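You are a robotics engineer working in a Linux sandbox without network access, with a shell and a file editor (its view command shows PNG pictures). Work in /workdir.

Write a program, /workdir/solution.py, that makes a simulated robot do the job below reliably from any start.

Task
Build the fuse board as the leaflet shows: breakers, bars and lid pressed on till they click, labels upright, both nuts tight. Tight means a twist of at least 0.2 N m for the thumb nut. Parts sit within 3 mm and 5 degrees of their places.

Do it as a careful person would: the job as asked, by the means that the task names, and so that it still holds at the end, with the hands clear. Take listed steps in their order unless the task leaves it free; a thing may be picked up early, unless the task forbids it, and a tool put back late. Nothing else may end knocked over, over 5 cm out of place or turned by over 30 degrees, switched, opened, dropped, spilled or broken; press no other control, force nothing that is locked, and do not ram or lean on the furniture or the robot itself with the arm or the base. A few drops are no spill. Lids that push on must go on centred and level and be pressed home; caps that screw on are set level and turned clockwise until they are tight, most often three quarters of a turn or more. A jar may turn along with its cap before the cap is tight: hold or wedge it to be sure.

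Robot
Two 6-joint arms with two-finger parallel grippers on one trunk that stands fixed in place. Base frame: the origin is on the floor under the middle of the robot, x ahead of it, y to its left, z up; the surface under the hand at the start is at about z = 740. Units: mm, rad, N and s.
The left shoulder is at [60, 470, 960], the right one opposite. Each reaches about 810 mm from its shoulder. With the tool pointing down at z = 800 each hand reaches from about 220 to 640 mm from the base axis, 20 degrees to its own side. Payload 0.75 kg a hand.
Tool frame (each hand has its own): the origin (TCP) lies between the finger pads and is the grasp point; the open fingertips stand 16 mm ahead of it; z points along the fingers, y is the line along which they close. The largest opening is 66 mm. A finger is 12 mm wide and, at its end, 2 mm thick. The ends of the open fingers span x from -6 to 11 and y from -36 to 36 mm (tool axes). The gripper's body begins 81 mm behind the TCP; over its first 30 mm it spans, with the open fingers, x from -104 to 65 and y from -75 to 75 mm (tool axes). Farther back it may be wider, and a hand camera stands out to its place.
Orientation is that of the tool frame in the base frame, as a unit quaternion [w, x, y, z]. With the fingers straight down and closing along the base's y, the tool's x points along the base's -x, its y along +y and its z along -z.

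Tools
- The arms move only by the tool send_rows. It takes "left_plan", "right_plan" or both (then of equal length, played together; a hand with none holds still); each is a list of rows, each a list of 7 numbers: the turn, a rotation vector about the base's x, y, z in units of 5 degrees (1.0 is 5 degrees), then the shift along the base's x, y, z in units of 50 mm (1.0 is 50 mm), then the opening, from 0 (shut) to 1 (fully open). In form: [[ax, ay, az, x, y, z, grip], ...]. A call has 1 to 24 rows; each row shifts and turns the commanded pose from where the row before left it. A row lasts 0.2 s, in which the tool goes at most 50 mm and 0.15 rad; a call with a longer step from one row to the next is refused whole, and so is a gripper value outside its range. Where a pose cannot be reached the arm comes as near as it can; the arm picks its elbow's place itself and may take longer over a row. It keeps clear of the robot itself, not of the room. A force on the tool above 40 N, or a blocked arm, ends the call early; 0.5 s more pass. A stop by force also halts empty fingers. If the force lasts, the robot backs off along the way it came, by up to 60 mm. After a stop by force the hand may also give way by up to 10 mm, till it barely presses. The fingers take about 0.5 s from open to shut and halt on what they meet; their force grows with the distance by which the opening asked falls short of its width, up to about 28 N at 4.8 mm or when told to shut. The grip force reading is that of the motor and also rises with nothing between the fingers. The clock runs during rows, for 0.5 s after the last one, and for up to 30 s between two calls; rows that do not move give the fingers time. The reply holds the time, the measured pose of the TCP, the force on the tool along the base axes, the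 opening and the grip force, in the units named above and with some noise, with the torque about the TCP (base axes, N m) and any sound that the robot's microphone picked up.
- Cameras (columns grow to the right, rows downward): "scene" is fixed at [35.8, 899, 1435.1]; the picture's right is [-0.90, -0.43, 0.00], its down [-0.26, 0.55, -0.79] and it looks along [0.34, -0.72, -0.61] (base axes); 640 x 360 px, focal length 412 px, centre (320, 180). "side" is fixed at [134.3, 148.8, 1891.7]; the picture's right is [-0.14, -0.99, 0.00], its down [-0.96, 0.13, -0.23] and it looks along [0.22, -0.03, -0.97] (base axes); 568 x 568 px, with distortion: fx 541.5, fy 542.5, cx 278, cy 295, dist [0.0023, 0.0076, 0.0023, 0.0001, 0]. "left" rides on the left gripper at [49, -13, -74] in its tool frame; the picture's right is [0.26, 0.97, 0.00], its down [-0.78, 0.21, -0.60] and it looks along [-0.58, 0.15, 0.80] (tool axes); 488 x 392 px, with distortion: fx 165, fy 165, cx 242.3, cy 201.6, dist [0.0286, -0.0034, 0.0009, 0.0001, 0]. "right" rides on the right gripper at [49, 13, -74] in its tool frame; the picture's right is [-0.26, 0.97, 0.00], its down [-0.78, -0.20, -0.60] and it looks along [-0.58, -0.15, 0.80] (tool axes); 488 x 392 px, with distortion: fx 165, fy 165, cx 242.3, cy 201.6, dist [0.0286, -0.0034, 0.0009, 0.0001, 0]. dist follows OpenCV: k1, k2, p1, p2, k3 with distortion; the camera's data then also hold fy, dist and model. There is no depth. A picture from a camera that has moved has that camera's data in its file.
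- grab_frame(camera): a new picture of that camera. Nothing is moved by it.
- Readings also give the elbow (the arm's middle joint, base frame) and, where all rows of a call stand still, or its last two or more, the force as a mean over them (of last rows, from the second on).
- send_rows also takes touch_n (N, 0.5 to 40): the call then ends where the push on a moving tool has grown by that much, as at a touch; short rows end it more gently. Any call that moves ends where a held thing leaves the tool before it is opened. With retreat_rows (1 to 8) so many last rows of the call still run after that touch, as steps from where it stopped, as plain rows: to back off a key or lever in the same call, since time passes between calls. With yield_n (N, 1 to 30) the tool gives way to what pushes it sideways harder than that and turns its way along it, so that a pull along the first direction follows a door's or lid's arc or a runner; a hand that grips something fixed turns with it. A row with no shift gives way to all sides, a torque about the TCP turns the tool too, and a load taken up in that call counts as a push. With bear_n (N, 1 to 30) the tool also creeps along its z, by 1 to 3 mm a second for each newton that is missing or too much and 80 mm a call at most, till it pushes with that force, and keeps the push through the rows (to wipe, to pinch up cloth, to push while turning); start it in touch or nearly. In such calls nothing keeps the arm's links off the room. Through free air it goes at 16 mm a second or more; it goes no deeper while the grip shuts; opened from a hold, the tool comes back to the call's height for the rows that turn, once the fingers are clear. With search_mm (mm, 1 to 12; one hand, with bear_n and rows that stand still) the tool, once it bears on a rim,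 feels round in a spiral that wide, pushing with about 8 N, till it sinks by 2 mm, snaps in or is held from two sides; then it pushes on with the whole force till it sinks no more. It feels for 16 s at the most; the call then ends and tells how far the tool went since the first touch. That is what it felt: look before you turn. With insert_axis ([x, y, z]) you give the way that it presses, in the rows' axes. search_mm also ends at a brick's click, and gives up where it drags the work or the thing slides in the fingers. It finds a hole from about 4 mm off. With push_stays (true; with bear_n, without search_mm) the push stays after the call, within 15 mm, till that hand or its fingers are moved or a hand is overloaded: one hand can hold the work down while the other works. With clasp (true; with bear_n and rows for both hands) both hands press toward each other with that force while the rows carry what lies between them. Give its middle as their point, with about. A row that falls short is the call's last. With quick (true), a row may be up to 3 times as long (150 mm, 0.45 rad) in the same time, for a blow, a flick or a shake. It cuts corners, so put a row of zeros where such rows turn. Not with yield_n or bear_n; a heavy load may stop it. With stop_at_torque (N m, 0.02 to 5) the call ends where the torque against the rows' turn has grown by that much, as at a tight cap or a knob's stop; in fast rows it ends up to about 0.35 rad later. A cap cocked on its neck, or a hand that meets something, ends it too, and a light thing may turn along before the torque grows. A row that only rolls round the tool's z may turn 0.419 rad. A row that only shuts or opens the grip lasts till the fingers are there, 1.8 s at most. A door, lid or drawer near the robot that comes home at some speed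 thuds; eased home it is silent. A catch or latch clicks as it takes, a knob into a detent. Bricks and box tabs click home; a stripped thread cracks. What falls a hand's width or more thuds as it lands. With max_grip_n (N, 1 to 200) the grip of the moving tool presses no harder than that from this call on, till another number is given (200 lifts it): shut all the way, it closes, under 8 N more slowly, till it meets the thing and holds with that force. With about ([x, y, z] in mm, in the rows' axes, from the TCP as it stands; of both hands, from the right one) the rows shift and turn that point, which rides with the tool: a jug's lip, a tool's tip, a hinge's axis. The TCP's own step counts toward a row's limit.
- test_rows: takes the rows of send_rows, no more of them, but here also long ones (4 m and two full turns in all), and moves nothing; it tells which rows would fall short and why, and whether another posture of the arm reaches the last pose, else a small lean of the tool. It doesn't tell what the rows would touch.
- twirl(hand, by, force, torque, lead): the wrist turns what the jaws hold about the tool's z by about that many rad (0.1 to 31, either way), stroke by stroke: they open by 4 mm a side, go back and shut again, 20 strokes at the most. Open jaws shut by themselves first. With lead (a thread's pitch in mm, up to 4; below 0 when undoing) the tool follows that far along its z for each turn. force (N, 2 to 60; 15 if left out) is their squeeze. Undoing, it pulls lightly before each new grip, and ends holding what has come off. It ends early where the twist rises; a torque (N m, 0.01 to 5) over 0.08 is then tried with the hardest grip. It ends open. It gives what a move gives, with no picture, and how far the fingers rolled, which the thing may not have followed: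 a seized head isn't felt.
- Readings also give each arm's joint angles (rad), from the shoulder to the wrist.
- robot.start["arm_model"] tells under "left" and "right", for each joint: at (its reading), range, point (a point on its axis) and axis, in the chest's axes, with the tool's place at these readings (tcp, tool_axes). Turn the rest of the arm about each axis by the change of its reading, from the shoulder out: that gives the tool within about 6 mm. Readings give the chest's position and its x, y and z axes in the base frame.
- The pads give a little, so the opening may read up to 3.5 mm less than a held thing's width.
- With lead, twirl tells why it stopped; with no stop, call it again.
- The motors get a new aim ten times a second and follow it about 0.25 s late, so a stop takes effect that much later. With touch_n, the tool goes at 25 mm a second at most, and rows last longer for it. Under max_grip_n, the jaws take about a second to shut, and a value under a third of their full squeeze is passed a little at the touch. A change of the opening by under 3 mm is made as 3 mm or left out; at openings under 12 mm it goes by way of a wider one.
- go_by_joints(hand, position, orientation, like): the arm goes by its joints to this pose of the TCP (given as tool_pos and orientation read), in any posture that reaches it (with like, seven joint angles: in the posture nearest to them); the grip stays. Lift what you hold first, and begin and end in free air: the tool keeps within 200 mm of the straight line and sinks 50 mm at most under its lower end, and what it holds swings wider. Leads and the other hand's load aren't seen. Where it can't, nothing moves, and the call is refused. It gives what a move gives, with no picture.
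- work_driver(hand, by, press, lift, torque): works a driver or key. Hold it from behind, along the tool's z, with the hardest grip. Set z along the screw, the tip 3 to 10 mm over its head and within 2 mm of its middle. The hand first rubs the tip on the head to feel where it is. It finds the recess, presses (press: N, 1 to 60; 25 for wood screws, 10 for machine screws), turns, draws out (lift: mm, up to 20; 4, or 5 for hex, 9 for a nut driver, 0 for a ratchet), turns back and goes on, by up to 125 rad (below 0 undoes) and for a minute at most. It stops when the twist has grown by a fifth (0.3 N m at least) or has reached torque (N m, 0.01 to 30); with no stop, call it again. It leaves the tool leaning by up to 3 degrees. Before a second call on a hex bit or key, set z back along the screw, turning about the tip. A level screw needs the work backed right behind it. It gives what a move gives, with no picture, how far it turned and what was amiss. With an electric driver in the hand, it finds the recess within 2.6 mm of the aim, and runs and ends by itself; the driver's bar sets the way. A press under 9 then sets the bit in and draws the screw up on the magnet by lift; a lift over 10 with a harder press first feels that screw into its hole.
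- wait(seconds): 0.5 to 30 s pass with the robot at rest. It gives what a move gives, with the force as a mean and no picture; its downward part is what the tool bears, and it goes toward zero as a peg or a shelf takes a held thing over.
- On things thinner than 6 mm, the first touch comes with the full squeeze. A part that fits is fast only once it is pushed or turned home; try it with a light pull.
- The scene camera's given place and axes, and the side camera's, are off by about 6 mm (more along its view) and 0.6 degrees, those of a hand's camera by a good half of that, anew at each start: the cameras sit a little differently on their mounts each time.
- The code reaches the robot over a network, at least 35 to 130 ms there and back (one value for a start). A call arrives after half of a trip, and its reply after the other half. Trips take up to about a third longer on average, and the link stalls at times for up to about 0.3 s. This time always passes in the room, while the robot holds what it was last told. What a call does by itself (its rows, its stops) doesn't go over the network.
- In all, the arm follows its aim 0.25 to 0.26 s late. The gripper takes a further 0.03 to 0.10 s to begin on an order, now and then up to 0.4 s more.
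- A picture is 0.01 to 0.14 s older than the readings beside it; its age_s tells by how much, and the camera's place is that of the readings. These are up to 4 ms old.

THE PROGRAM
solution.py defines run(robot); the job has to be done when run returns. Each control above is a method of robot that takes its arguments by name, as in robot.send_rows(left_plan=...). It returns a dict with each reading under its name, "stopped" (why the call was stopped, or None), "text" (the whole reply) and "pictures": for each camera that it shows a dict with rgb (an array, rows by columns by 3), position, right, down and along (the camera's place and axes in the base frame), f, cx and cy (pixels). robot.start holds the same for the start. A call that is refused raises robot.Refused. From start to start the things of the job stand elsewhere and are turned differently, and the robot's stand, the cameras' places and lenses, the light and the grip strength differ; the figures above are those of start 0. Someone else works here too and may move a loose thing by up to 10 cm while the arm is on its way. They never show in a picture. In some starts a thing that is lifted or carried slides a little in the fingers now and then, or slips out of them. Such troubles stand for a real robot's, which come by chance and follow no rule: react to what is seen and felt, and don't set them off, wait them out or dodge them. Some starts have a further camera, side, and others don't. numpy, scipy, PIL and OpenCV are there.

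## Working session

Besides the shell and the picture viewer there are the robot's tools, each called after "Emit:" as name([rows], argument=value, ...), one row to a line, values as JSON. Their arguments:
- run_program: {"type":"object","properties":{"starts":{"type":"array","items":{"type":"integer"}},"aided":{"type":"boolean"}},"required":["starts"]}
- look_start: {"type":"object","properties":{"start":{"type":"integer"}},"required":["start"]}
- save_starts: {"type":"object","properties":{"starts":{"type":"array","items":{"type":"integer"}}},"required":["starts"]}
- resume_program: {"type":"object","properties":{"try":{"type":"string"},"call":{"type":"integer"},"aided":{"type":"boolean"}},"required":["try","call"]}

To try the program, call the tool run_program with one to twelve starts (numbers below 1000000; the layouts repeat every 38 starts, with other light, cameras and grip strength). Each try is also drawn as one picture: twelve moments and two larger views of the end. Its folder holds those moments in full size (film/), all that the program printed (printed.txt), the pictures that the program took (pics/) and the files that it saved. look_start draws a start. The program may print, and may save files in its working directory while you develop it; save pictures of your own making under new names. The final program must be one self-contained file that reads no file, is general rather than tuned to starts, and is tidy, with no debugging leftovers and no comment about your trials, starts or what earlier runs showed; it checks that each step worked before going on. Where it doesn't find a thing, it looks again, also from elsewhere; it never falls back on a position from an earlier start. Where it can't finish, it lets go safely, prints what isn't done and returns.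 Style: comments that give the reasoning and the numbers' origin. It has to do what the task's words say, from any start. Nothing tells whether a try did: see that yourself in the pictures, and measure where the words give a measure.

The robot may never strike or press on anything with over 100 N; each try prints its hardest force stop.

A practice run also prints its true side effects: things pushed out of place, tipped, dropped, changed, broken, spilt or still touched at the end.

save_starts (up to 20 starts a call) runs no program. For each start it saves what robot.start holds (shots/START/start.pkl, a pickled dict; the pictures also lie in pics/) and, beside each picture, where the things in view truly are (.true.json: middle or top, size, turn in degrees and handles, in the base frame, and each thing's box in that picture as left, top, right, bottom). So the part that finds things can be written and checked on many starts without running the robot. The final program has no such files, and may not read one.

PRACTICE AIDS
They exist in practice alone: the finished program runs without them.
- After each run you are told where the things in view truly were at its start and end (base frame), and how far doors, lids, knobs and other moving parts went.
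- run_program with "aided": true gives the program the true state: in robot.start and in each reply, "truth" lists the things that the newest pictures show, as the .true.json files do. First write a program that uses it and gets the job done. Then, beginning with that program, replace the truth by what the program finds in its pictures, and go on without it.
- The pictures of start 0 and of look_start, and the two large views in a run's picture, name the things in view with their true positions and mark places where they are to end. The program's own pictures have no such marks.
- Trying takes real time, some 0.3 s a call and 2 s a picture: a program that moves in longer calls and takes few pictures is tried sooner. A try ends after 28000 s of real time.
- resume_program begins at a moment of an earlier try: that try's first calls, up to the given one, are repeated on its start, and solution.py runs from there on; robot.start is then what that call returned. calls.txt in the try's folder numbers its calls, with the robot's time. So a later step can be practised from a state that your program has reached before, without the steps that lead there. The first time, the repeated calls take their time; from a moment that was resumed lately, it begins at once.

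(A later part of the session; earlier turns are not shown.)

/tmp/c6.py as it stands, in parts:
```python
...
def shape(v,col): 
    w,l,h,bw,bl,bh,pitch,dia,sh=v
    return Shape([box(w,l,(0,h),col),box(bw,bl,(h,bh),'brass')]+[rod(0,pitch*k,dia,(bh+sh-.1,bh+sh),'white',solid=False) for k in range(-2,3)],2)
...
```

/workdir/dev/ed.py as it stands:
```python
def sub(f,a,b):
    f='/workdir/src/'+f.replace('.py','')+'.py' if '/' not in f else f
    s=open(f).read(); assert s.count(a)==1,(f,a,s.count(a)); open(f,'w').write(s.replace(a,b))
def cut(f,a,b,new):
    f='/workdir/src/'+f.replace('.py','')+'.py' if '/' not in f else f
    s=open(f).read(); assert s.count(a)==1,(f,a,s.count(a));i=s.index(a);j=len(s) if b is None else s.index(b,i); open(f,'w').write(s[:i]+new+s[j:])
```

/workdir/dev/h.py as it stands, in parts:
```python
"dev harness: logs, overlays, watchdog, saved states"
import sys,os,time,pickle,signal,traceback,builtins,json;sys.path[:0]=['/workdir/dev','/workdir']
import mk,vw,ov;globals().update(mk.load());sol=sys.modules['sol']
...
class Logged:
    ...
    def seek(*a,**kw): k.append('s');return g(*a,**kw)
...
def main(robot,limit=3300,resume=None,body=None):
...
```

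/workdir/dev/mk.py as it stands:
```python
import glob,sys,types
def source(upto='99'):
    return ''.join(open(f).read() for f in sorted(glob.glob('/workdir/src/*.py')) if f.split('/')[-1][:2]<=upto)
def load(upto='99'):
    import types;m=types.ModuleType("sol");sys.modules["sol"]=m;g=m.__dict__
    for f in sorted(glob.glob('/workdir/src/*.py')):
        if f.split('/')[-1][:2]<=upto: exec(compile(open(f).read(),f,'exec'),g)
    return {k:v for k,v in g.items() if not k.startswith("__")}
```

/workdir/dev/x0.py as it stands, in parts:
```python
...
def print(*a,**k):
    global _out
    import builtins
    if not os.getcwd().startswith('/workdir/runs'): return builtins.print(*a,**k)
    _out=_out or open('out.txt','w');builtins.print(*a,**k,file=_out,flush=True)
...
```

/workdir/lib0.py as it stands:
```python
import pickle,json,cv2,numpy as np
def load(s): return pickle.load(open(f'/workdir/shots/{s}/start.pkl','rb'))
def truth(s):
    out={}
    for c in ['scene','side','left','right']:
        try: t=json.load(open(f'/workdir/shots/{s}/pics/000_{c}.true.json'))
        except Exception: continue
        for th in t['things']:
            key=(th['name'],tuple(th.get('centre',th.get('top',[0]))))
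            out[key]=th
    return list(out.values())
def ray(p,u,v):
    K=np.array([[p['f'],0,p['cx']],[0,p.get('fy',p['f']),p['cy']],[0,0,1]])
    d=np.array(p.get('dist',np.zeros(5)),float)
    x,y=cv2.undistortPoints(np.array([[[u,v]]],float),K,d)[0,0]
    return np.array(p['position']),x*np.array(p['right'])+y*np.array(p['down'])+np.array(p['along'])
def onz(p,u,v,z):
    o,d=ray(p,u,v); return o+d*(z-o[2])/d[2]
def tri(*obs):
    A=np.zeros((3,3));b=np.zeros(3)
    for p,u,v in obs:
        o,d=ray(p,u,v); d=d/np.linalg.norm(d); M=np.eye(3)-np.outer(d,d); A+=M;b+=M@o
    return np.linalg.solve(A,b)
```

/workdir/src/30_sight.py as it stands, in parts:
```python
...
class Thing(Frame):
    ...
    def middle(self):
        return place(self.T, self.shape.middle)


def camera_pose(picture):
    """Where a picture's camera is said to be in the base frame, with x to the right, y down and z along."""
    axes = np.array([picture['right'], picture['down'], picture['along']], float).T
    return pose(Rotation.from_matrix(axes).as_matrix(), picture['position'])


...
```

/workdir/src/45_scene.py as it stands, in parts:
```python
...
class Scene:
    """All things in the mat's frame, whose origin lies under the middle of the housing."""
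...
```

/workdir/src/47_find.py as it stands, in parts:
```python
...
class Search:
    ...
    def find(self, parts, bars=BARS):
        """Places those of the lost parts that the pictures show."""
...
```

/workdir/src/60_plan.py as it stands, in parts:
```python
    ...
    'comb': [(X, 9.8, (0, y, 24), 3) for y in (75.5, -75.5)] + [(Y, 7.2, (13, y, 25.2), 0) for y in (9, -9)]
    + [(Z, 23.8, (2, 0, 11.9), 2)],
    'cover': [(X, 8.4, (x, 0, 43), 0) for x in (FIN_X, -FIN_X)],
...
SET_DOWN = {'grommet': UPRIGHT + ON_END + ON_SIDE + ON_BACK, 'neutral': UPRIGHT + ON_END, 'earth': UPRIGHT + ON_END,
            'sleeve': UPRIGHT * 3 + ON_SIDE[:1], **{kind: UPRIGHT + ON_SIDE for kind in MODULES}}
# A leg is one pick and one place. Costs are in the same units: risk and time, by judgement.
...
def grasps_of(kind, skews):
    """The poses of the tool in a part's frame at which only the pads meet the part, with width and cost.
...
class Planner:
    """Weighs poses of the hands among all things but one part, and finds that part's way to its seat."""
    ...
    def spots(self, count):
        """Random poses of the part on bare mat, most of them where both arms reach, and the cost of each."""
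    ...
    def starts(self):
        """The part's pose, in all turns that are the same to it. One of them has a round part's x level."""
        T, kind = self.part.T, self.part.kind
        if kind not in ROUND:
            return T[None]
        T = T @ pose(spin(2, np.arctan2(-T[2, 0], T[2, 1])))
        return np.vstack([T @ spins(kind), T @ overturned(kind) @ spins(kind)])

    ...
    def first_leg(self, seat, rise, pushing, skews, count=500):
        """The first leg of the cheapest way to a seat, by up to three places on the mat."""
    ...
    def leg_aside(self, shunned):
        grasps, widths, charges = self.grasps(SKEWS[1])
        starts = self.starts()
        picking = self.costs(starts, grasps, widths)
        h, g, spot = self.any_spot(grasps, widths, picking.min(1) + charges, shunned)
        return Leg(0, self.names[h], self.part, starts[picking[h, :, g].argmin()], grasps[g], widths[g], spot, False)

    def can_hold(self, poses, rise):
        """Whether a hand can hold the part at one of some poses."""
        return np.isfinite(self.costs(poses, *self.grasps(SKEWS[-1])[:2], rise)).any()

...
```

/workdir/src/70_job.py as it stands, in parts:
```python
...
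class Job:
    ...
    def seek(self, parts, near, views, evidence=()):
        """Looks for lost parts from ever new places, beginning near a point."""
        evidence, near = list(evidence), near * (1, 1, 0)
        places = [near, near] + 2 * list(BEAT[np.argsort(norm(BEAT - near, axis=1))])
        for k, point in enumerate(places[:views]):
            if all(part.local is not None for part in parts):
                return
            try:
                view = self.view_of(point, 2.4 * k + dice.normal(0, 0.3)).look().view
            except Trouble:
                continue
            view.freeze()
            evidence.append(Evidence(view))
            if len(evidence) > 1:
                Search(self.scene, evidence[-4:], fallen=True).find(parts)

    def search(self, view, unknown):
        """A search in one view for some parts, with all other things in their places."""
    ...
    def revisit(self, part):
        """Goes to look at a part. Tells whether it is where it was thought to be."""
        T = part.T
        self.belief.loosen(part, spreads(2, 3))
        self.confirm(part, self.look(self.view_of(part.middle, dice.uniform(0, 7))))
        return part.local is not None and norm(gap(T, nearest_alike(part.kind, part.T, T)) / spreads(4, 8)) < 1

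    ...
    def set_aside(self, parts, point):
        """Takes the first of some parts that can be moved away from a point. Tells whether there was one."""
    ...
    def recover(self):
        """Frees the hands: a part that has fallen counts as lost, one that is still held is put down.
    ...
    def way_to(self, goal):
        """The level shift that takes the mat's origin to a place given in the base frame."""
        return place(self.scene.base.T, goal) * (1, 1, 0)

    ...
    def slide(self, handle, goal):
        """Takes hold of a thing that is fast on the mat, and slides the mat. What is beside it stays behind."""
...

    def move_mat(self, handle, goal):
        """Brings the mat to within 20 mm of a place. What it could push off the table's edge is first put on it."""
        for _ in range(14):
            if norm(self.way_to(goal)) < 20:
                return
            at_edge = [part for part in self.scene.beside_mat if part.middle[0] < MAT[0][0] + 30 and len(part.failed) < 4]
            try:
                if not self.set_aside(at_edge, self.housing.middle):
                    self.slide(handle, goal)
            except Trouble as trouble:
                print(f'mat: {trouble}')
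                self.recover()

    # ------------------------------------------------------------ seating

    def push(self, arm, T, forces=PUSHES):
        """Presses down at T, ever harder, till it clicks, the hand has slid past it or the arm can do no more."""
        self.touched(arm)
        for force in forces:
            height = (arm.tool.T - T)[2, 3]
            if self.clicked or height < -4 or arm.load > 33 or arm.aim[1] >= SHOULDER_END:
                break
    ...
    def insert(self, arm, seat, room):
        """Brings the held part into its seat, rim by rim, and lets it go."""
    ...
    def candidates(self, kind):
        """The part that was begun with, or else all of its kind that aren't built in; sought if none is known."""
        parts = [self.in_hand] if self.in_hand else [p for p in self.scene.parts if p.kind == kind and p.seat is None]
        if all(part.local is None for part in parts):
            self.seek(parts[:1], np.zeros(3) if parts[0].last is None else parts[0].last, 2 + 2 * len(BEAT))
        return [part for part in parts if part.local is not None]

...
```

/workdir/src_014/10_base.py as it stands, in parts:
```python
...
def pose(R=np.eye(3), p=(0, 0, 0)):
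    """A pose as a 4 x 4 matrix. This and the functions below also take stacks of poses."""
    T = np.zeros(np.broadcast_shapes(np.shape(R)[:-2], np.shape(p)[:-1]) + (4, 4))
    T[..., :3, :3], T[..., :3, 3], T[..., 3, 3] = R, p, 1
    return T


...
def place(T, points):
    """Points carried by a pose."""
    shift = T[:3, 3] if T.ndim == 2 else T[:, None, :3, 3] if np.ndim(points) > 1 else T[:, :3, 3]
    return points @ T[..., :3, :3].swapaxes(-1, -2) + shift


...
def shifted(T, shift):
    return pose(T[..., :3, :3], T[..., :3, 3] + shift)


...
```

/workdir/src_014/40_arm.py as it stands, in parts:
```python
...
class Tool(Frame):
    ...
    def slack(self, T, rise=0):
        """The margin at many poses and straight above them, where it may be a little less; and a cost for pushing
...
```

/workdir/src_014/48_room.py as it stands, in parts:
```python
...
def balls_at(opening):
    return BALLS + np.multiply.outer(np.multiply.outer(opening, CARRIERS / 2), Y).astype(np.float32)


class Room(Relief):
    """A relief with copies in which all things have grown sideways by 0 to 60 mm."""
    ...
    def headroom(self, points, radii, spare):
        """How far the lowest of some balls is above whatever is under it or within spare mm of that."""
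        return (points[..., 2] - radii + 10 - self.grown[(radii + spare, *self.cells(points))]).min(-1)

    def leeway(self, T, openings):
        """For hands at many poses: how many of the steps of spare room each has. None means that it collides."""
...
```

```bash
cd /workdir; cat > /tmp/e3.py <<'E'
import sys;sys.path.insert(0,'/workdir/dev')
from ed import *
sub('70_job','''fallen=True).find(parts)

''','''fallen=True).find(self.scene.lost)

    def retrieve(self, part):
        """Seeks a lost part where it was last seen, then where it may have been taken for another, then all over."""
        near = np.zeros(3) if part.last is None else part.last
        self.seek([part], near, 2)
        for other in self.scene.loose:
            if part.local is None and other.local is not None and TELLTALE[other.kind] == TELLTALE[part.kind]:
                with contextlib.suppress(Trouble):
                    self.revisit(other)
                self.seek([other], other.last, 2)
        self.seek([part], near, 2 + 2 * len(BEAT))

''')
sub('70_job','''        evidence, near = list(evidence), near * (1, 1, 0)
''','''        evidence, near = list(evidence), np.zeros(3) if near is None else near * (1, 1, 0)
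''')
sub('70_job','''        near = np.zeros(3) if part.last is None else part.last
        self.seek([part], near, 2)
''','''        self.seek([part], part.last, 2)
''')
sub('70_job',"self.seek([part], near, 2 + 2 * len(BEAT))","self.seek([part], part.last, 2 + 2 * len(BEAT))")
sub('70_job',"            self.seek(parts[:1], np.zeros(3) if parts[0].last is None else parts[0].last, 2 + 2 * len(BEAT))\n","            self.retrieve(parts[0])\n")
cut('70_job','    def move_mat(self','    # ------------------------------------------------------------ seating','''    def move_mat(self, handle, goal):
        """Brings the mat to within 20 mm of a place. What it could push off the table's edge is first put on it."""
        scene, sought = self.scene, []
        for _ in range(16):
            if norm(self.way_to(goal)) < 20:
                return
            unknown = [part for part in scene.lost if part not in sought and self.way_to(goal)[0] < -10]
            at_edge = [part for part in scene.beside_mat if part.middle[0] < MAT[0][0] + 30 and len(part.failed) < 4]
            try:
                if unknown:
                    sought.append(unknown[0])
                    self.retrieve(unknown[0])
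                elif not self.set_aside(at_edge, self.housing.middle):
                    self.slide(handle, goal)
            except Trouble as trouble:
                print(f'mat: {trouble}')
                self.recover()

''')
E
./py /tmp/e3.py; cat > /tmp/c1.py <<'E'
import sys,time;sys.path[:0]=['/workdir/dev']
import mk;globals().update(mk.load())
import lib0,pickle
np.set_printoptions(precision=1,suppress=True,linewidth=200)
lean=lambda T:int(np.arccos(-T[2,2].clip(-1,1))/DEG+.5)
for n in(15,2,14,8):
    S=Scene(lib0.load(n));F=pickle.load(open(f'/workdir/dev/found{n}.pkl','rb'));S.base.local=F[-1][1]
    for p,(k,T) in zip(S.parts,F): p.local,p.parent=T,S.bench
    for p in S.beside_mat:
        if p.middle[0]>-202: continue
        r=[]
        for k in range(3):
            try: l=Planner(S,p).leg_aside(S.housing.middle);r.append((l.hand,lean(l.start@l.grasp),l.goal[:3,3].round().tolist()))
            except Trouble as e: r.append(str(e))
        P=Planner(S,p);print(n,p.kind,p.middle,180-lean(p.T),len(P.spots(400)[0]),P.can_hold(P.starts(),HOVER),r)
        if p.kind=='comb':
            for sk in SKEWS: l=P.first_leg(shifted(SEATS[13][1],Z*6),42,True,sk);print(sk,l.cost,l.hand,l.last,l.width,lean(l.start@l.grasp))
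E
./py /tmp/c1.py
```

```text
15 comb [-261.8   -3.4   -4.4] 54 22 False ['there is no place to put the comb down', 'there is no place to put the comb down', 'there is no place to put the comb down']
() inf left True 9.8 123
(8, 15) inf left True 9.8 123
(8, 15, 22, 28) inf left True 9.8 123
2 grommet [-245.8  126.8   10. ] 17 400 True [('left', 2, [-120.0, 408.0, 0.0]), ('left', 6, [-152.0, 227.0, 0.0]), ('left', 6, [-199.0, 78.0, 0.0])]
2 grommet [-238.4    7.9   10.5] 35 400 True [('left', 28, [-113.0, 239.0, 0.0]), ('left', 28, [-79.0, 201.0, 0.0]), ('left', 28, [-199.0, 44.0, 0.0])]
2 earth [-243.7 -216.8    6.3] 86 400 True [('right', 14, [-216.0, -75.0, 7.0]), ('right', 14, [-209.0, -84.0, 7.0]), ('right', 14, [-219.0, -96.0, 7.0])]
2 main [-239.4 -296.9   17.3] 96 99 True [('right', 23, [-27.0, -198.0, 17.0]), ('right', 11, [-54.0, -234.0, 17.0]), ('right', 17, [-69.0, -159.0, 17.0])]
14 grommet [-249.5  -84.    -1.6] 90 400 True [('right', 15, [-173.0, -259.0, 6.0]), ('right', 15, [-186.0, -349.0, 6.0]), ('right', 15, [-140.0, -64.0, 6.0])]
14 grommet [-247.4  103.9    8.2] 16 400 True [('left', 2, [-113.0, 260.0, 0.0]), ('left', 6, [-148.0, 216.0, 0.0]), ('left', 6, [-147.0, 224.0, 0.0])]
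14 blank [-232.9 -164.     9.1] 80 339 True [('right', 8, [-180.0, -19.0, 8.0]), ('right', 8, [-183.0, -17.0, 8.0]), ('right', 8, [-177.0, -15.0, 8.0])]
14 lid [-215.5  389.5   11.8] 3 16 True [('left', 14, [-131.0, 255.0, 0.0]), ('left', 14, [-160.0, 308.0, 0.0]), ('left', 14, [-142.0, 247.0, 0.0])]
8 grommet [-254.4  100.2   -0.3] 89 400 True [('left', 1, [-201.0, 66.0, 6.0]), ('left', 1, [-189.0, 76.0, 6.0]), ('left', 1, [-222.0, 73.0, 6.0])]
```

```bash
cd /workdir; ls shots/15 shots/15/pics; ./py - <<'E'
import json,glob
for n in range(38):
    out={}
    for f in glob.glob(f'/workdir/shots/{n}/pics/*.true.json'):
        d=json.load(open(f))
        for t in (d if isinstance(d,list) else d.get('things',d)):
            s=json.dumps(t) if not isinstance(t,str) else t+json.dumps(d[t])
            if 'comb' in s: out[s[:170]]=1
    print(n,list(out)[:1])
E
```

```text
shots/15:
pics
start.pkl

shots/15/pics:
000_left.json
000_left.png
000_left.true.json
000_right.json
000_right.png
000_right.true.json
000_scene.json
000_scene.png
000_scene.true.json
000_side.json
000_side.png
000_side.true.json
0 []
1 []
2 []
3 []
4 []
5 []
6 []
7 []
8 []
9 []
10 []
11 []
12 []
13 []
14 []
15 []
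16 []
17 []
18 []
19 []
20 []
21 []
22 []
23 []
24 []
25 []
26 []
27 []
28 []
29 []
30 []
31 []
32 []
33 []
34 []
35 []
36 []
37 []
```

```bash
cd /workdir; ./py - <<'E'
import cv2,numpy as np
a=[cv2.imread(f'shots/15/pics/000_{k}.png') for k in('side','left','right')]
o=np.zeros((784,568+488+0,3),np.uint8);o[:568,:568]=a[0];o[:392,568:]=a[1];o[392:,568:]=a[2]
cv2.imwrite('v/a.png',cv2.resize(o,None,fx=1.35,fy=1.35,interpolation=cv2.INTER_CUBIC))
E
grep -n "RESTS\b" -B1 -A14 src/47_find.py | sed -n 1,50p
```

```text
15-ON_END = [rot(Y * np.pi / 2), rot(Y * -np.pi / 2)]
16:RESTS = {'grommet': UPRIGHT + ON_END[:1], 'neutral': UPRIGHT + ON_END[:1], 'earth': UPRIGHT + ON_END[:1],
17-         'sleeve': UPRIGHT + ON_SIDE[:1], 'nut': UPRIGHT, 'cover': UPRIGHT, 'lid': UPRIGHT,
18-         'comb': UPRIGHT + ON_END[1:] + [rot(Y * 54 * DEG)], **{kind: UPRIGHT + ON_SIDE for kind in MODULES}}
19-# And those that a part only comes to by a fall.
20-MISHAPS = {'grommet': ON_SIDE[:1], 'neutral': ON_SIDE[:1] + ON_BACK, 'earth': ON_SIDE[:1] + ON_BACK, 'sleeve': [],
21-           'nut': ON_SIDE[:1], 'cover': [], 'lid': ON_END[:1], 'comb': ON_BACK, **{kind: ON_END for kind in MODULES}}
22-# The paint by which each kind is first picked out.
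23-TELLTALE = {'grommet': 'black', 'neutral': 'blue', 'earth': 'green', 'sleeve': 'black', 'nut': 'brass',
24-            'comb': 'copper', 'cover': 'white', 'lid': 'smoke', **{k: sort[1] for k, sort in MODULES.items()}}
25-# Poses that look much like a part's true one: a module turned about, the comb off by a tooth, the lid off along.
26-HALF_TURN = pose(rot(Z * np.pi))
27-LOOK_ALIKES = {'comb': [pose(p=Y * y) for y in (-18, 18)], 'lid': [pose(p=Y * y) for y in (-10, 10)],
28-               **{kind: [HALF_TURN] for kind in MODULES if kind != 'blank'}}
29-# The large and plain come first, so that a small part isn't seen in a piece or a shadow of another.
30-TIERS = (['cover'], ['main', 'trip', 'orange', 'blue', 'green'], ['blank'], ['comb', 'neutral', 'earth'], ['nut'],
--
182-        self.scene, self.evidence, self.relief = scene, evidence, Relief(scene.built)
183:        self.rests = {kind: RESTS[kind] + MISHAPS[kind] * fallen for kind in RESTS}
184-
185-    def explain(self, things):
186-        for e in self.evidence:
187-            e.explain(things)
188-
189-    def weigh(self, kind, poses):
190-        return sum(np.array(e.weigh(SHAPES[kind], poses)) for e in self.evidence)
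191-
192-    def judge(self, thing):
193-        return sum(np.array(e.judge(thing)) for e in self.evidence)
194-
195-    def trials(self, kind, count):
196-        """Resting poses that put a spot of the kind's telltale paint on a pixel of that paint."""
197-        shape, poses = SHAPES[kind], [np.zeros((0, 4, 4))]
```

View /workdir/v/a.png

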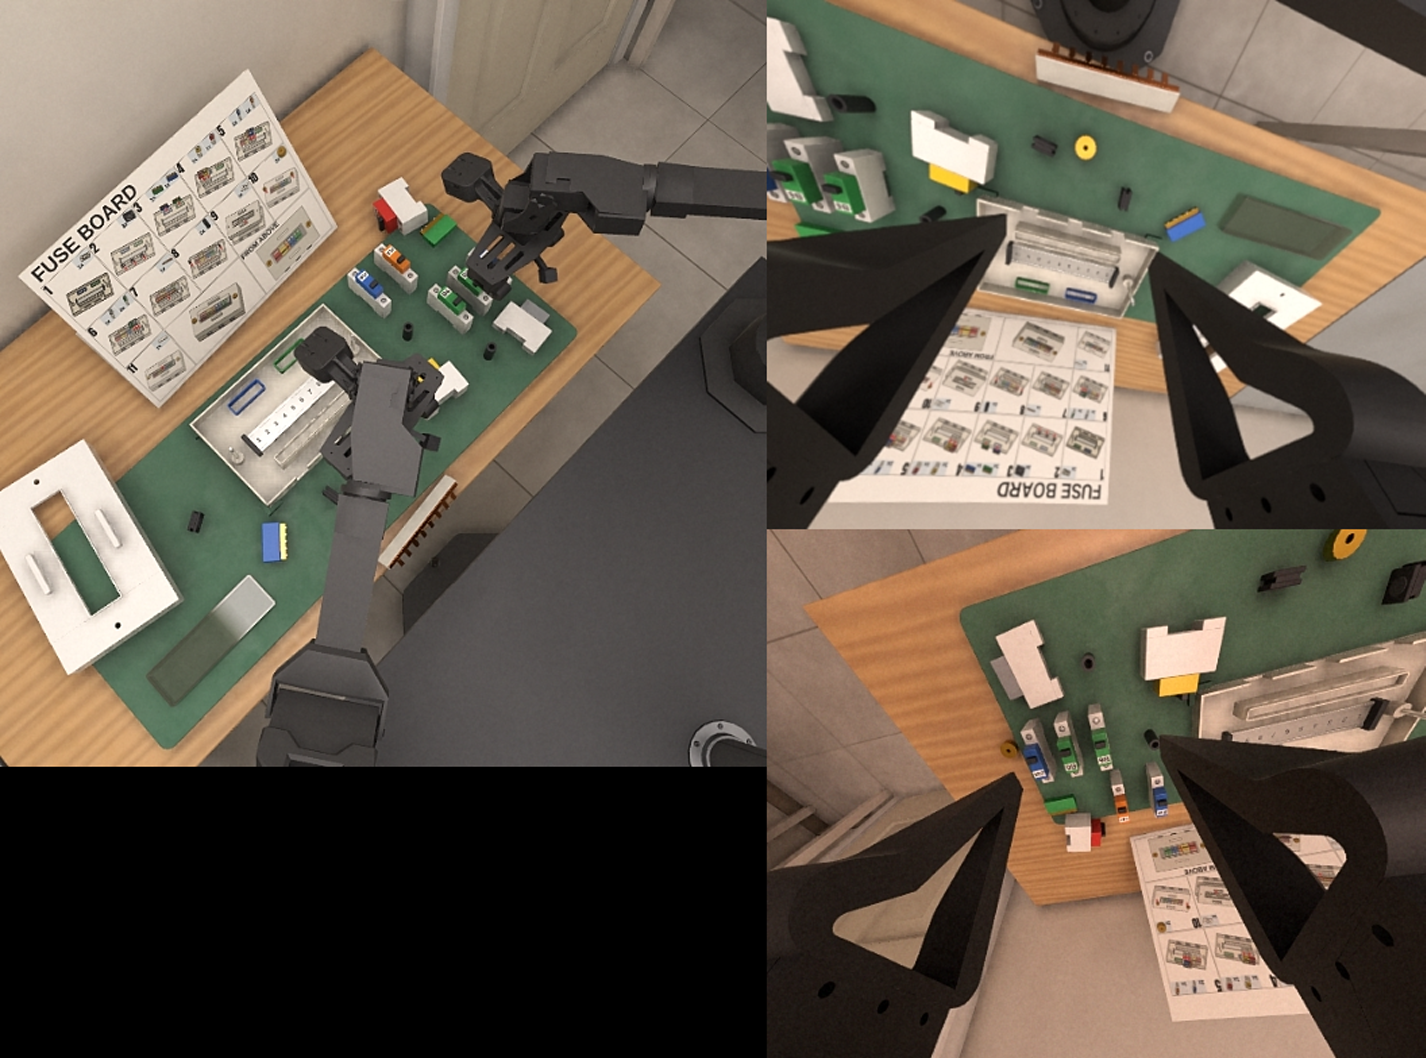

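```bash
cd /workdir; ls -d runs/*start15 runs/*start53 2>/dev/null; ls runs/*start15/ runs/*start15/pics | head -60; cat > /tmp/z1.py <<'E'
import sys;sys.path[:0]=['/workdir/dev']
import mk;globals().update(mk.load())
import json,glob,pickle
F=pickle.load(open('/workdir/dev/found15.pkl','rb'));B=F[-1][1];P=place(inv(B),np.array([-262,-3,0.]))
tiles=[]
for f in sorted(glob.glob('/workdir/runs/*start15/pics/*.png'))+sorted(glob.glob('/workdir/shots/15/pics/*.png')):
    j=json.load(open(f[:-4]+'.json'));C=camera_pose(j);p=place(inv(C),P)
    if p[2]<50: continue
    u,v=j['f']*p[0]/p[2]+j['cx'],j['f']*p[1]/p[2]+j['cy'];im=cv2.imread(f)
    if not(0<u<im.shape[1] and 0<v<im.shape[0]): continue
    r=int(j['f']*130/p[2]);t=cv2.getRectSubPix(im,(2*r,2*r),(u,v));t=cv2.resize(t,(360,360),interpolation=cv2.INTER_CUBIC)
    cv2.putText(t,f[-14:-4]+str((C[:3,3]-P).round().astype(int)),(2,14),0,.45,(0,255,255),1);tiles.append(t)
tiles=tiles[:12];tiles+=[tiles[0]*0]*(-len(tiles)%4)
cv2.imwrite('/workdir/v/a.png',np.vstack([np.hstack(tiles[i:i+4]) for i in range(0,len(tiles),4)]))
E
./py /tmp/z1.py
```

```text
runs/006_start15
runs/006_start15/:
calls.txt
film
film.png
log.pkl
pics
printed.txt
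solution.py

runs/006_start15/pics:
000_left.json
000_left.png
000_right.json
000_right.png
000_scene.json
000_scene.png
000_side.json
000_side.png
003_left.json
003_left.png
006_left.json
006_left.png
008_left.json
008_left.png
010_left.json
010_left.png
013_scene.json
013_scene.png
014_side.json
014_side.png
016_right.json
016_right.png
018_right.json
018_right.png
021_right.json
021_right.png
023_right.json
023_right.png
```

View /workdir/v/a.png

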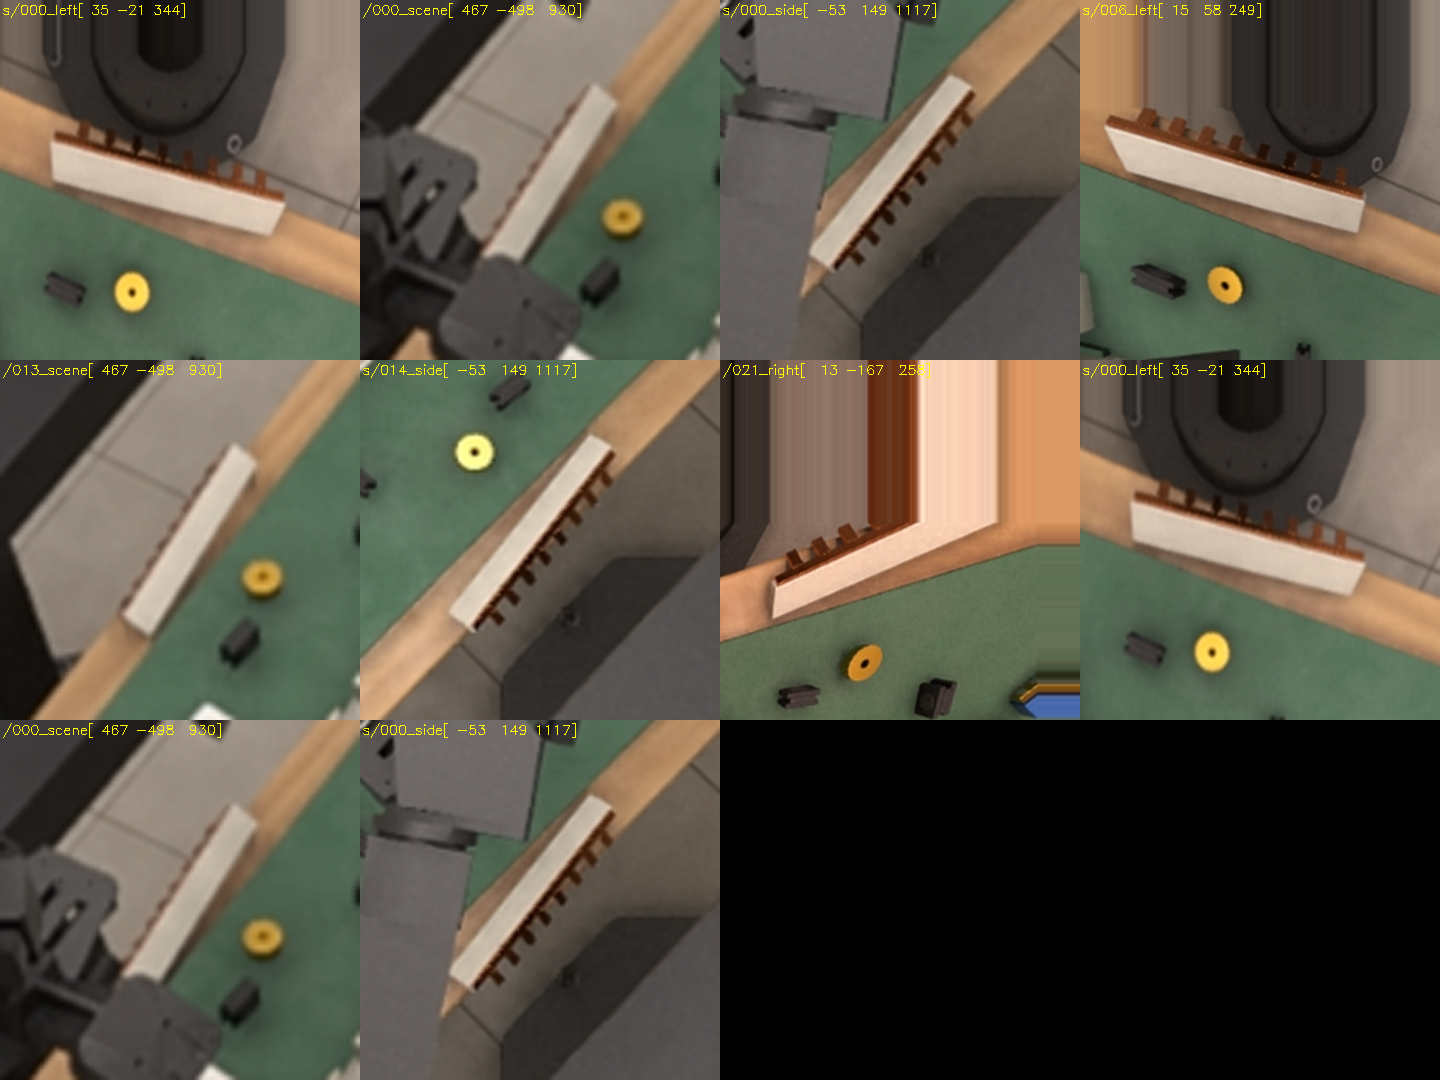

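```bash
cd /workdir; cat > /tmp/c2.py <<'E'
import sys,time;sys.path[:0]=['/workdir/dev']
import mk;globals().update(mk.load())
import lib0,pickle
np.set_printoptions(precision=1,suppress=True,linewidth=200)
lean=lambda T:int(np.arccos(-T[2,2].clip(-1,1))/DEG+.5)
n=15
S=Scene(lib0.load(n));F=pickle.load(open(f'/workdir/dev/found{n}.pkl','rb'));S.base.local=F[-1][1]
for p,(k,T) in zip(S.parts,F): p.local,p.parent=T,S.bench
p=[p for p in S.parts if p.kind=='comb'][0];print(p.T, place(p.T,p.shape.hull)[:,2].min())
for sk in SKEWS[:1]:
    G,W,C=grasps_of('comb',sk);T=p.T@G;ok=(T[:,2,2]<-.25)&(np.abs(T[:,2,1])<.75);T,W,G=T[ok],W[ok],G[ok]
    sl=np.array([h.tool.slack(T,HOVER)[0] for h in S.hands.values()])
    r1=Room([t for t in S.things if t is not p]);r2=Planner(S,p).room
    l1,l2=r1.leeway(T,W+PLAY),r2.leeway(T,W+PLAY)
    for k in range(len(T)):
        if W[k]<8: print(W[k],place(G[k],PADS),T[k,:3,2].round(2).tolist(),'camx',T[k,0,0].round(1),sl[:,k].round(2).tolist(),l1[k],l2[k],r1.headroom(place(T[k],balls_at(W[k]+PLAY)),RADII,0).round(1),r2.headroom(place(T[k],balls_at(W[k]+PLAY)),RADII,0).round(1))
E
./py /tmp/c2.py
```

```text
[[  -0.6    0.1   -0.8 -247.5]
 [  -0.1   -1.    -0.1   -2. ]
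 [  -0.8    0.     0.6   -4.8]
 [   0.     0.     0.     1. ]] -9.15056761523663
7.2 [13.   9.  25.2] [0.16, 0.01, -0.99] camx 1.0 [0.3, 0.31] 4 0 1.3 -26.1
7.2 [13.   9.  25.2] [0.28, 0.02, -0.96] camx 1.0 [0.29, 0.33] 4 0 0.9 -62.8
7.2 [13.   9.  25.2] [0.41, 0.04, -0.91] camx 0.9 [0.3, 0.34] 4 0 0.6 -76.6
7.2 [13.   9.  25.2] [0.52, 0.05, -0.85] camx 0.8 [0.32, 0.33] 4 0 0.4 -89.1
7.2 [13.   9.  25.2] [0.63, 0.06, -0.78] camx 0.8 [0.35, 0.31] 4 0 0.3 -98.6
7.2 [13.   9.  25.2] [0.72, 0.07, -0.69] camx 0.7 [0.38, 0.28] 4 0 0.4 -119.0
7.2 [13.   9.  25.2] [0.81, 0.08, -0.59] camx 0.6 [0.32, 0.23] 0 0 -18.4 -139.4
7.2 [13.   9.  25.2] [0.88, 0.08, -0.48] camx 0.5 [0.26, 0.18] 0 0 -38.7 -159.7
7.2 [13.   9.  25.2] [0.93, 0.09, -0.36] camx 0.4 [0.19, 0.12] 0 0 -58.5 -179.5
7.2 [13.   9.  25.2] [0.28, 0.02, -0.96] camx -1.0 [0.29, 0.33] 4 0 0.5 -57.3
7.2 [13.   9.  25.2] [0.41, 0.04, -0.91] camx -0.9 [0.3, 0.34] 0 0 0.1 -77.8
7.2 [13.   9.  25.2] [0.52, 0.05, -0.85] camx -0.8 [0.32, 0.33] 0 0 -0.2 -83.1
7.2 [13.   9.  25.2] [0.63, 0.06, -0.78] camx -0.8 [0.35, 0.31] 0 0 -0.4 -92.0
7.2 [13.   9.  25.2] [0.72, 0.07, -0.69] camx -0.7 [0.39, 0.28] 0 0 -0.4 -105.2
7.2 [13.   9.  25.2] [0.81, 0.08, -0.59] camx -0.6 [0.33, 0.24] 0 0 -0.3 -118.8
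7.2 [13.   9.  25.2] [0.88, 0.08, -0.48] camx -0.5 [0.27, 0.19] 0 0 -11.6 -132.6
7.2 [13.   9.  25.2] [0.93, 0.09, -0.36] camx -0.4 [0.2, 0.12] 0 0 -25.4 -146.4
7.2 [13.  -9.  25.2] [0.16, 0.01, -0.99] camx 1.0 [0.28, 0.25] 4 0 1.2 -26.1
7.2 [13.  -9.  25.2] [0.28, 0.02, -0.96] camx 1.0 [0.27, 0.27] 4 0 0.8 -71.4
7.2 [13.  -9.  25.2] [0.41, 0.04, -0.91] camx 0.9 [0.28, 0.28] 4 0 0.5 -76.6
7.2 [13.  -9.  25.2] [0.52, 0.05, -0.85] camx 0.8 [0.3, 0.28] 4 0 0.3 -89.2
7.2 [13.  -9.  25.2] [0.63, 0.06, -0.78] camx 0.8 [0.34, 0.26] 0 0 0.3 -98.7
7.2 [13.  -9.  25.2] [0.72, 0.07, -0.69] camx 0.7 [0.38, 0.23] 4 0 0.3 -119.0
7.2 [13.  -9.  25.2] [0.81, 0.08, -0.59] camx 0.6 [0.36, 0.19] 0 0 -18.5 -139.5
7.2 [13.  -9.  25.2] [0.88, 0.08, -0.48] camx 0.5 [0.29, 0.13] 0 0 -38.8 -159.8
7.2 [13.  -9.  25.2] [0.93, 0.09, -0.36] camx 0.4 [0.22, 0.07] 0 0 -58.5 -179.5
7.2 [13.  -9.  25.2] [0.28, 0.02, -0.96] camx -1.0 [0.27, 0.27] 4 0 0.5 -73.4
7.2 [13.  -9.  25.2] [0.41, 0.04, -0.91] camx -0.9 [0.28, 0.28] 0 0 0.0 -77.9
7.2 [13.  -9.  25.2] [0.52, 0.05, -0.85] camx -0.8 [0.3, 0.28] 0 0 -0.3 -83.2
7.2 [13.  -9.  25.2] [0.63, 0.06, -0.78] camx -0.8 [0.34, 0.26] 0 0 -0.5 -92.1
7.2 [13.  -9.  25.2] [0.72, 0.07, -0.69] camx -0.7 [0.38, 0.23] 0 0 -0.5 -105.3
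7.2 [13.  -9.  25.2] [0.81, 0.08, -0.59] camx -0.6 [0.37, 0.19] 0 0 -0.4 -118.9
7.2 [13.  -9.  25.2] [0.88, 0.08, -0.48] camx -0.5 [0.3, 0.14] 0 0 -11.7 -132.7
7.2 [13.  -9.  25.2] [0.93, 0.09, -0.36] camx -0.4 [0.23, 0.08] 0 0 -25.5 -146.5
```

```bash
cd /workdir; cat > /tmp/e4.py <<'E'
import sys;sys.path.insert(0,'/workdir/dev')
from ed import *
sub('47_find',"""RESTS = {'grommet'""","""# A comb that has tipped over rests on its spine's edge and the tips of its teeth.
ON_TEETH = [rot(Y * 54 * DEG)]
RESTS = {'grommet'""")
sub('47_find',"UPRIGHT + ON_END[1:] + [rot(Y * 54 * DEG)]","UPRIGHT + ON_END[1:] + ON_TEETH")
sub('60_plan',"+ [(Z, 23.8, (2, 0, 11.9), 2)],","+ [(Z, 23.8, (x, 0, 11.9), 2) for x in (2, -4.5)],")
sub('60_plan',"""            'sleeve': UPRIGHT * 3 + ON_SIDE[:1], **{kind""","""            'sleeve': UPRIGHT * 3 + ON_SIDE[:1], 'comb': UPRIGHT * 2 + ON_TEETH,
            **{kind""")
E
./py /tmp/e4.py; cat > /tmp/c3.py <<'E'
import sys,time,os;sys.path[:0]=['/workdir/dev']
import mk;globals().update(mk.load())
import lib0,pickle
np.set_printoptions(precision=1,suppress=True,linewidth=200)
lean=lambda T:int(np.arccos(-T[2,2].clip(-1,1))/DEG+.5)
for n in(15,0,1,3,5,7,8,9,14,16,37):
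    S=Scene(lib0.load(n));F=pickle.load(open(f'/workdir/dev/found{n}.pkl','rb'));S.base.local=F[-1][1]
    if n in(15,14,8): S.base.local=pose(p=(-530,-100*(n!=8),-748))
    for k,(p,(_,T)) in enumerate(zip(S.parts,F)): p.local,p.parent=(SEATS[k][1] if k<13 else T),S.bench
    p=S.parts[13];r=[]
    for k in range(4):
        for sk in SKEWS:
            l=Planner(S,p).first_leg(shifted(SEATS[13][1],Z*6),42,True,sk)
            if np.isfinite(l.cost): break
        r.append((180-lean(p.T),len(sk),round(float(l.cost)),l.hand,l.width,lean(l.start@l.grasp),lean(l.goal@l.grasp)) if np.isfinite(l.cost) else 'none')
        if l.last or not np.isfinite(l.cost): break
        p.local=l.goal
    print(n,r)
E
./py /tmp/c3.py
```

```text
15 ['none']
0 [(0, 0, 9, 'left', np.float64(7.2), 7, 8)]
1 [(0, 0, 9, 'left', np.float64(7.2), 7, 8)]
3 [(0, 0, 9, 'left', np.float64(7.2), 8, 8)]
5 [(0, 0, 9, 'left', np.float64(7.2), 7, 8)]
7 [(0, 0, 9, 'left', np.float64(7.2), 8, 8)]
8 [(1, 0, 11, 'left', np.float64(7.2), 38, 38)]
9 [(1, 0, 9, 'left', np.float64(7.2), 8, 8)]
14 [(0, 0, 9, 'left', np.float64(7.2), 8, 8)]
16 [(1, 0, 9, 'left', np.float64(7.2), 8, 8)]
37 [(0, 0, 9, 'left', np.float64(7.2), 8, 8)]
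```

```bash
cd /workdir; sed -i 's/if W\[k\]<8:/if W[k]>20:/; s/SKEWS\[:1\]/SKEWS[1:2]/' /tmp/c2.py; ./py /tmp/c2.py | head -70
```

```text
[[  -0.6    0.1   -0.8 -247.5]
 [  -0.1   -1.    -0.1   -2. ]
 [  -0.8    0.     0.6   -4.8]
 [   0.     0.     0.     1. ]] -9.15056761523663
23.8 [ 2.   0.  11.9] [-0.58, -0.06, -0.81] camx 0.1 [0.25, -1.0] 0 0 -5.6 -5.6
23.8 [ 2.   0.  11.9] [-0.57, -0.19, -0.8] camx 0.2 [0.31, -1.0] 0 0 -6.0 -6.0
23.8 [ 2.   0.  11.9] [-0.54, -0.32, -0.78] camx 0.2 [0.36, -1.0] 0 0 -6.3 -6.3
23.8 [ 2.   0.  11.9] [-0.5, -0.44, -0.75] camx 0.3 [0.39, -1.0] 0 0 -6.6 -6.6
23.8 [ 2.   0.  11.9] [-0.46, -0.55, -0.7] camx 0.4 [0.35, -1.0] 0 0 -7.1 -7.1
23.8 [ 2.   0.  11.9] [-0.4, -0.65, -0.64] camx 0.4 [0.33, -1.0] 0 0 -7.6 -7.6
23.8 [ 2.   0.  11.9] [-0.34, -0.75, -0.57] camx 0.5 [0.34, -1.0] 0 0 -10.7 -10.7
23.8 [ 2.   0.  11.9] [-0.28, -0.83, -0.49] camx 0.5 [0.36, -1.0] 0 0 -19.8 -19.8
23.8 [ 2.   0.  11.9] [-0.21, -0.89, -0.4] camx 0.6 [0.24, -1.0] 0 0 -36.3 -36.3
23.8 [ 2.   0.  11.9] [-0.13, -0.94, -0.31] camx 0.6 [0.07, -1.0] 0 0 -52.3 -158.1
23.8 [ 2.   0.  11.9] [-0.31, 0.9, -0.31] camx -0.5 [-1.0, 0.21] 0 0 -34.6 -34.6
23.8 [ 2.   0.  11.9] [-0.38, 0.83, -0.41] camx -0.5 [-1.0, 0.23] 0 0 -33.9 -33.9
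23.8 [ 2.   0.  11.9] [-0.43, 0.75, -0.5] camx -0.4 [-1.0, 0.23] 0 0 -24.1 -24.1
23.8 [ 2.   0.  11.9] [-0.48, 0.66, -0.58] camx -0.3 [-1.0, 0.22] 0 0 -15.2 -15.2
23.8 [ 2.   0.  11.9] [-0.52, 0.56, -0.65] camx -0.3 [-1.0, 0.2] 0 0 -7.7 -7.7
23.8 [ 2.   0.  11.9] [-0.55, 0.44, -0.7] camx -0.2 [-0.29, 0.15] 0 0 -7.2 -7.2
23.8 [ 2.   0.  11.9] [-0.58, 0.32, -0.75] camx -0.1 [-0.07, 0.09] 0 0 -6.9 -6.9
23.8 [ 2.   0.  11.9] [-0.59, 0.2, -0.78] camx -0.1 [0.07, -0.02] 0 0 -6.6 -6.6
23.8 [ 2.   0.  11.9] [-0.59, 0.07, -0.8] camx 0.0 [0.17, -0.25] 0 0 -6.1 -6.1
24.80702063459396 [ 2.   0.  11.9] [-0.69, -0.07, -0.72] camx 0.1 [0.17, -1.0] 0 0 -10.9 -10.9
24.80702063459396 [ 2.   0.  11.9] [-0.67, -0.2, -0.71] camx 0.2 [0.23, -1.0] 0 0 -10.1 -10.1
24.80702063459396 [ 2.   0.  11.9] [-0.64, -0.33, -0.7] camx 0.3 [0.29, -1.0] 0 0 -7.9 -7.9
24.80702063459396 [ 2.   0.  11.9] [-0.6, -0.45, -0.66] camx 0.4 [0.33, -1.0] 0 0 -11.0 -11.0
24.80702063459396 [ 2.   0.  11.9] [-0.55, -0.56, -0.62] camx 0.4 [0.36, -1.0] 0 0 -16.5 -16.5
24.80702063459396 [ 2.   0.  11.9] [-0.49, -0.66, -0.57] camx 0.5 [0.37, -1.0] 0 0 -14.2 -14.2
24.80702063459396 [ 2.   0.  11.9] [-0.42, -0.75, -0.51] camx 0.6 [0.37, -1.0] 0 0 -20.3 -20.3
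24.80702063459396 [ 2.   0.  11.9] [-0.34, -0.83, -0.44] camx 0.6 [0.36, -1.0] 0 0 -20.5 -20.5
24.80702063459396 [ 2.   0.  11.9] [-0.26, -0.9, -0.36] camx 0.6 [0.3, -1.0] 0 0 -35.2 -35.2
24.80702063459396 [ 2.   0.  11.9] [-0.17, -0.95, -0.27] camx 0.7 [0.13, -1.0] 0 0 -49.5 -161.5
24.80702063459396 [ 2.   0.  11.9] [-0.35, 0.89, -0.28] camx -0.6 [-1.0, 0.17] 0 0 -40.4 -40.4
24.80702063459396 [ 2.   0.  11.9] [-0.43, 0.83, -0.36] camx -0.5 [-1.0, 0.18] 0 0 -44.4 -44.4
24.80702063459396 [ 2.   0.  11.9] [-0.5, 0.75, -0.44] camx -0.5 [-1.0, 0.18] 0 0 -35.8 -35.8
24.80702063459396 [ 2.   0.  11.9] [-0.56, 0.65, -0.51] camx -0.4 [-1.0, 0.16] 0 0 -27.8 -27.8
24.80702063459396 [ 2.   0.  11.9] [-0.61, 0.55, -0.57] camx -0.3 [-1.0, 0.12] 0 0 -20.7 -20.7
24.80702063459396 [ 2.   0.  11.9] [-0.65, 0.44, -0.63] camx -0.3 [-1.0, 0.07] 0 0 -12.2 -12.2
24.80702063459396 [ 2.   0.  11.9] [-0.67, 0.32, -0.67] camx -0.2 [-0.24, -0.02] 0 0 -13.8 -13.8
24.80702063459396 [ 2.   0.  11.9] [-0.69, 0.19, -0.7] camx -0.1 [-0.03, -0.2] 0 0 -14.2 -14.2
24.80702063459396 [ 2.   0.  11.9] [-0.7, 0.06, -0.72] camx 0.0 [0.08, -1.0] 0 0 -12.3 -12.3
23.8 [ 2.   0.  11.9] [-0.58, -0.06, -0.81] camx -0.1 [0.24, -1.0] 0 0 -5.6 -5.6
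23.8 [ 2.   0.  11.9] [-0.57, -0.19, -0.8] camx -0.2 [0.3, -1.0] 0 0 -6.1 -6.1
23.8 [ 2.   0.  11.9] [-0.54, -0.32, -0.78] camx -0.2 [0.36, -1.0] 0 0 -6.6 -6.6
23.8 [ 2.   0.  11.9] [-0.5, -0.44, -0.75] camx -0.3 [0.4, -1.0] 0 0 -7.0 -7.0
23.8 [ 2.   0.  11.9] [-0.46, -0.55, -0.7] camx -0.4 [0.36, -1.0] 0 0 -7.2 -7.2
23.8 [ 2.   0.  11.9] [-0.4, -0.65, -0.64] camx -0.4 [0.34, -1.0] 0 0 -7.9 -7.9
23.8 [ 2.   0.  11.9] [-0.34, -0.75, -0.57] camx -0.5 [0.34, -1.0] 0 0 -8.3 -8.3
23.8 [ 2.   0.  11.9] [-0.28, -0.83, -0.49] camx -0.5 [0.36, -1.0] 0 0 -13.2 -13.2
23.8 [ 2.   0.  11.9] [-0.21, -0.89, -0.4] camx -0.6 [0.24, -1.0] 0 0 -16.4 -16.4
23.8 [ 2.   0.  11.9] [-0.13, -0.94, -0.31] camx -0.6 [0.08, -1.0] 0 0 -27.5 -27.5
23.8 [ 2.   0.  11.9] [-0.31, 0.9, -0.31] camx 0.5 [-1.0, 0.2] 0 0 -51.1 -51.1
23.8 [ 2.   0.  11.9] [-0.38, 0.83, -0.41] camx 0.5 [-1.0, 0.22] 0 0 -36.7 -36.7
23.8 [ 2.   0.  11.9] [-0.43, 0.75, -0.5] camx 0.4 [-1.0, 0.23] 0 0 -26.7 -26.7
23.8 [ 2.   0.  11.9] [-0.48, 0.66, -0.58] camx 0.3 [-1.0, 0.23] 0 0 -17.4 -17.4
23.8 [ 2.   0.  11.9] [-0.52, 0.56, -0.65] camx 0.3 [-1.0, 0.2] 0 0 -9.1 -9.1
23.8 [ 2.   0.  11.9] [-0.55, 0.44, -0.7] camx 0.2 [-0.29, 0.16] 0 0 -6.9 -6.9
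23.8 [ 2.   0.  11.9] [-0.58, 0.32, -0.75] camx 0.1 [-0.09, 0.1] 0 0 -7.5 -7.5
23.8 [ 2.   0.  11.9] [-0.59, 0.2, -0.78] camx 0.1 [0.05, 0.0] 0 0 -6.3 -6.3
23.8 [ 2.   0.  11.9] [-0.59, 0.07, -0.8] camx -0.0 [0.16, -0.25] 0 0 -6.0 -6.0
24.80702063459396 [ 2.   0.  11.9] [-0.69, -0.07, -0.72] camx -0.1 [0.15, -1.0] 0 0 -10.9 -10.9
24.80702063459396 [ 2.   0.  11.9] [-0.67, -0.2, -0.71] camx -0.2 [0.22, -1.0] 0 0 -9.4 -9.4
24.80702063459396 [ 2.   0.  11.9] [-0.64, -0.33, -0.7] camx -0.3 [0.28, -1.0] 0 0 -8.5 -8.5
24.80702063459396 [ 2.   0.  11.9] [-0.6, -0.45, -0.66] camx -0.4 [0.32, -1.0] 0 0 -9.9 -9.9
24.80702063459396 [ 2.   0.  11.9] [-0.55, -0.56, -0.62] camx -0.4 [0.35, -1.0] 0 0 -15.0 -15.0
24.80702063459396 [ 2.   0.  11.9] [-0.49, -0.66, -0.57] camx -0.5 [0.37, -1.0] 0 0 -12.4 -12.4
24.80702063459396 [ 2.   0.  11.9] [-0.42, -0.75, -0.51] camx -0.6 [0.37, -1.0] 0 0 -18.2 -18.2
24.80702063459396 [ 2.   0.  11.9] [-0.34, -0.83, -0.44] camx -0.6 [0.36, -1.0] 0 0 -16.0 -16.0
24.80702063459396 [ 2.   0.  11.9] [-0.26, -0.9, -0.36] camx -0.6 [0.31, -1.0] 0 0 -23.3 -23.3
```

```bash
cd /workdir; sed -i 's/for x in (2, -4.5)\]/for x in (2, -5.5)]/' src/60_plan.py; ./py /tmp/c2.py | grep "\[-5.5" | awk '$NF>-1' | head -30; sed -i 's/for n in(15,0,1,3,5,7,8,9,14,16,37)/for n in(15,15,15)/' /tmp/c3.py; ./py /tmp/c3.py
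```

```text
23.8 [-5.5  0.  11.9] [-0.58, -0.06, -0.81] camx 0.1 [0.25, -1.0] 0 0 -0.9 -0.9
23.8 [-5.5  0.  11.9] [-0.57, -0.19, -0.8] camx 0.2 [0.32, -1.0] 0 0 -0.7 -0.7
23.8 [-5.5  0.  11.9] [-0.54, -0.32, -0.78] camx 0.2 [0.37, -1.0] 0 0 -0.6 -0.6
23.8 [-5.5  0.  11.9] [-0.58, -0.06, -0.81] camx -0.1 [0.24, -1.0] 0 0 -0.9 -0.9
23.8 [-5.5  0.  11.9] [-0.57, -0.19, -0.8] camx -0.2 [0.31, -1.0] 0 0 -0.6 -0.6
23.8 [-5.5  0.  11.9] [-0.54, -0.32, -0.78] camx -0.2 [0.36, -1.0] 0 0 -0.5 -0.5
15 ['none']
15 ['none']
15 ['none']
```

```bash
cd /workdir; sed -i 's/\[(Z, 23.8, (x, 0, 11.9), 2) for x in (2, -5.5)\]/[(Z, 23.8, (2, 0, 11.9), 2), (Z, 23.8, (-6.5, 0, 11.9), 6)]/' src/60_plan.py; ./py /tmp/c2.py | grep "\[-6.5" | awk '$NF>-1' | head -8; ./py /tmp/c3.py; cat > solution.py <<'E'
import sys;sys.path.insert(0,'/workdir/dev')
def run(robot):
    import h
    h.MOST[0]=6;h.ONLY.update(('earth','cover','nut') if h.START%38 in(14,8) else ('earth','cover'))
    h.main(robot,1500)
E
```

```text
23.8 [-6.5  0.  11.9] [-0.58, -0.06, -0.81] camx 0.1 [0.25, -1.0] 0 0 -0.1 -0.1
23.8 [-6.5  0.  11.9] [-0.57, -0.19, -0.8] camx 0.2 [0.32, -1.0] 0 0 -0.5 -0.5
23.8 [-6.5  0.  11.9] [-0.54, -0.32, -0.78] camx 0.2 [0.37, -1.0] 0 0 -0.9 -0.9
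23.8 [-6.5  0.  11.9] [-0.5, -0.44, -0.75] camx 0.3 [0.4, -1.0] 0 0 -0.7 -0.7
23.8 [-6.5  0.  11.9] [-0.59, 0.07, -0.8] camx 0.0 [0.17, -0.24] 0 0 -0.8 -0.8
23.8 [-6.5  0.  11.9] [-0.58, -0.06, -0.81] camx -0.1 [0.24, -1.0] 0 0 -0.1 -0.1
23.8 [-6.5  0.  11.9] [-0.57, -0.19, -0.8] camx -0.2 [0.31, -1.0] 0 0 -0.4 -0.4
23.8 [-6.5  0.  11.9] [-0.54, -0.32, -0.78] camx -0.2 [0.37, -1.0] 0 0 -0.7 -0.7
15 ['none']
15 ['none']
15 ['none']
```

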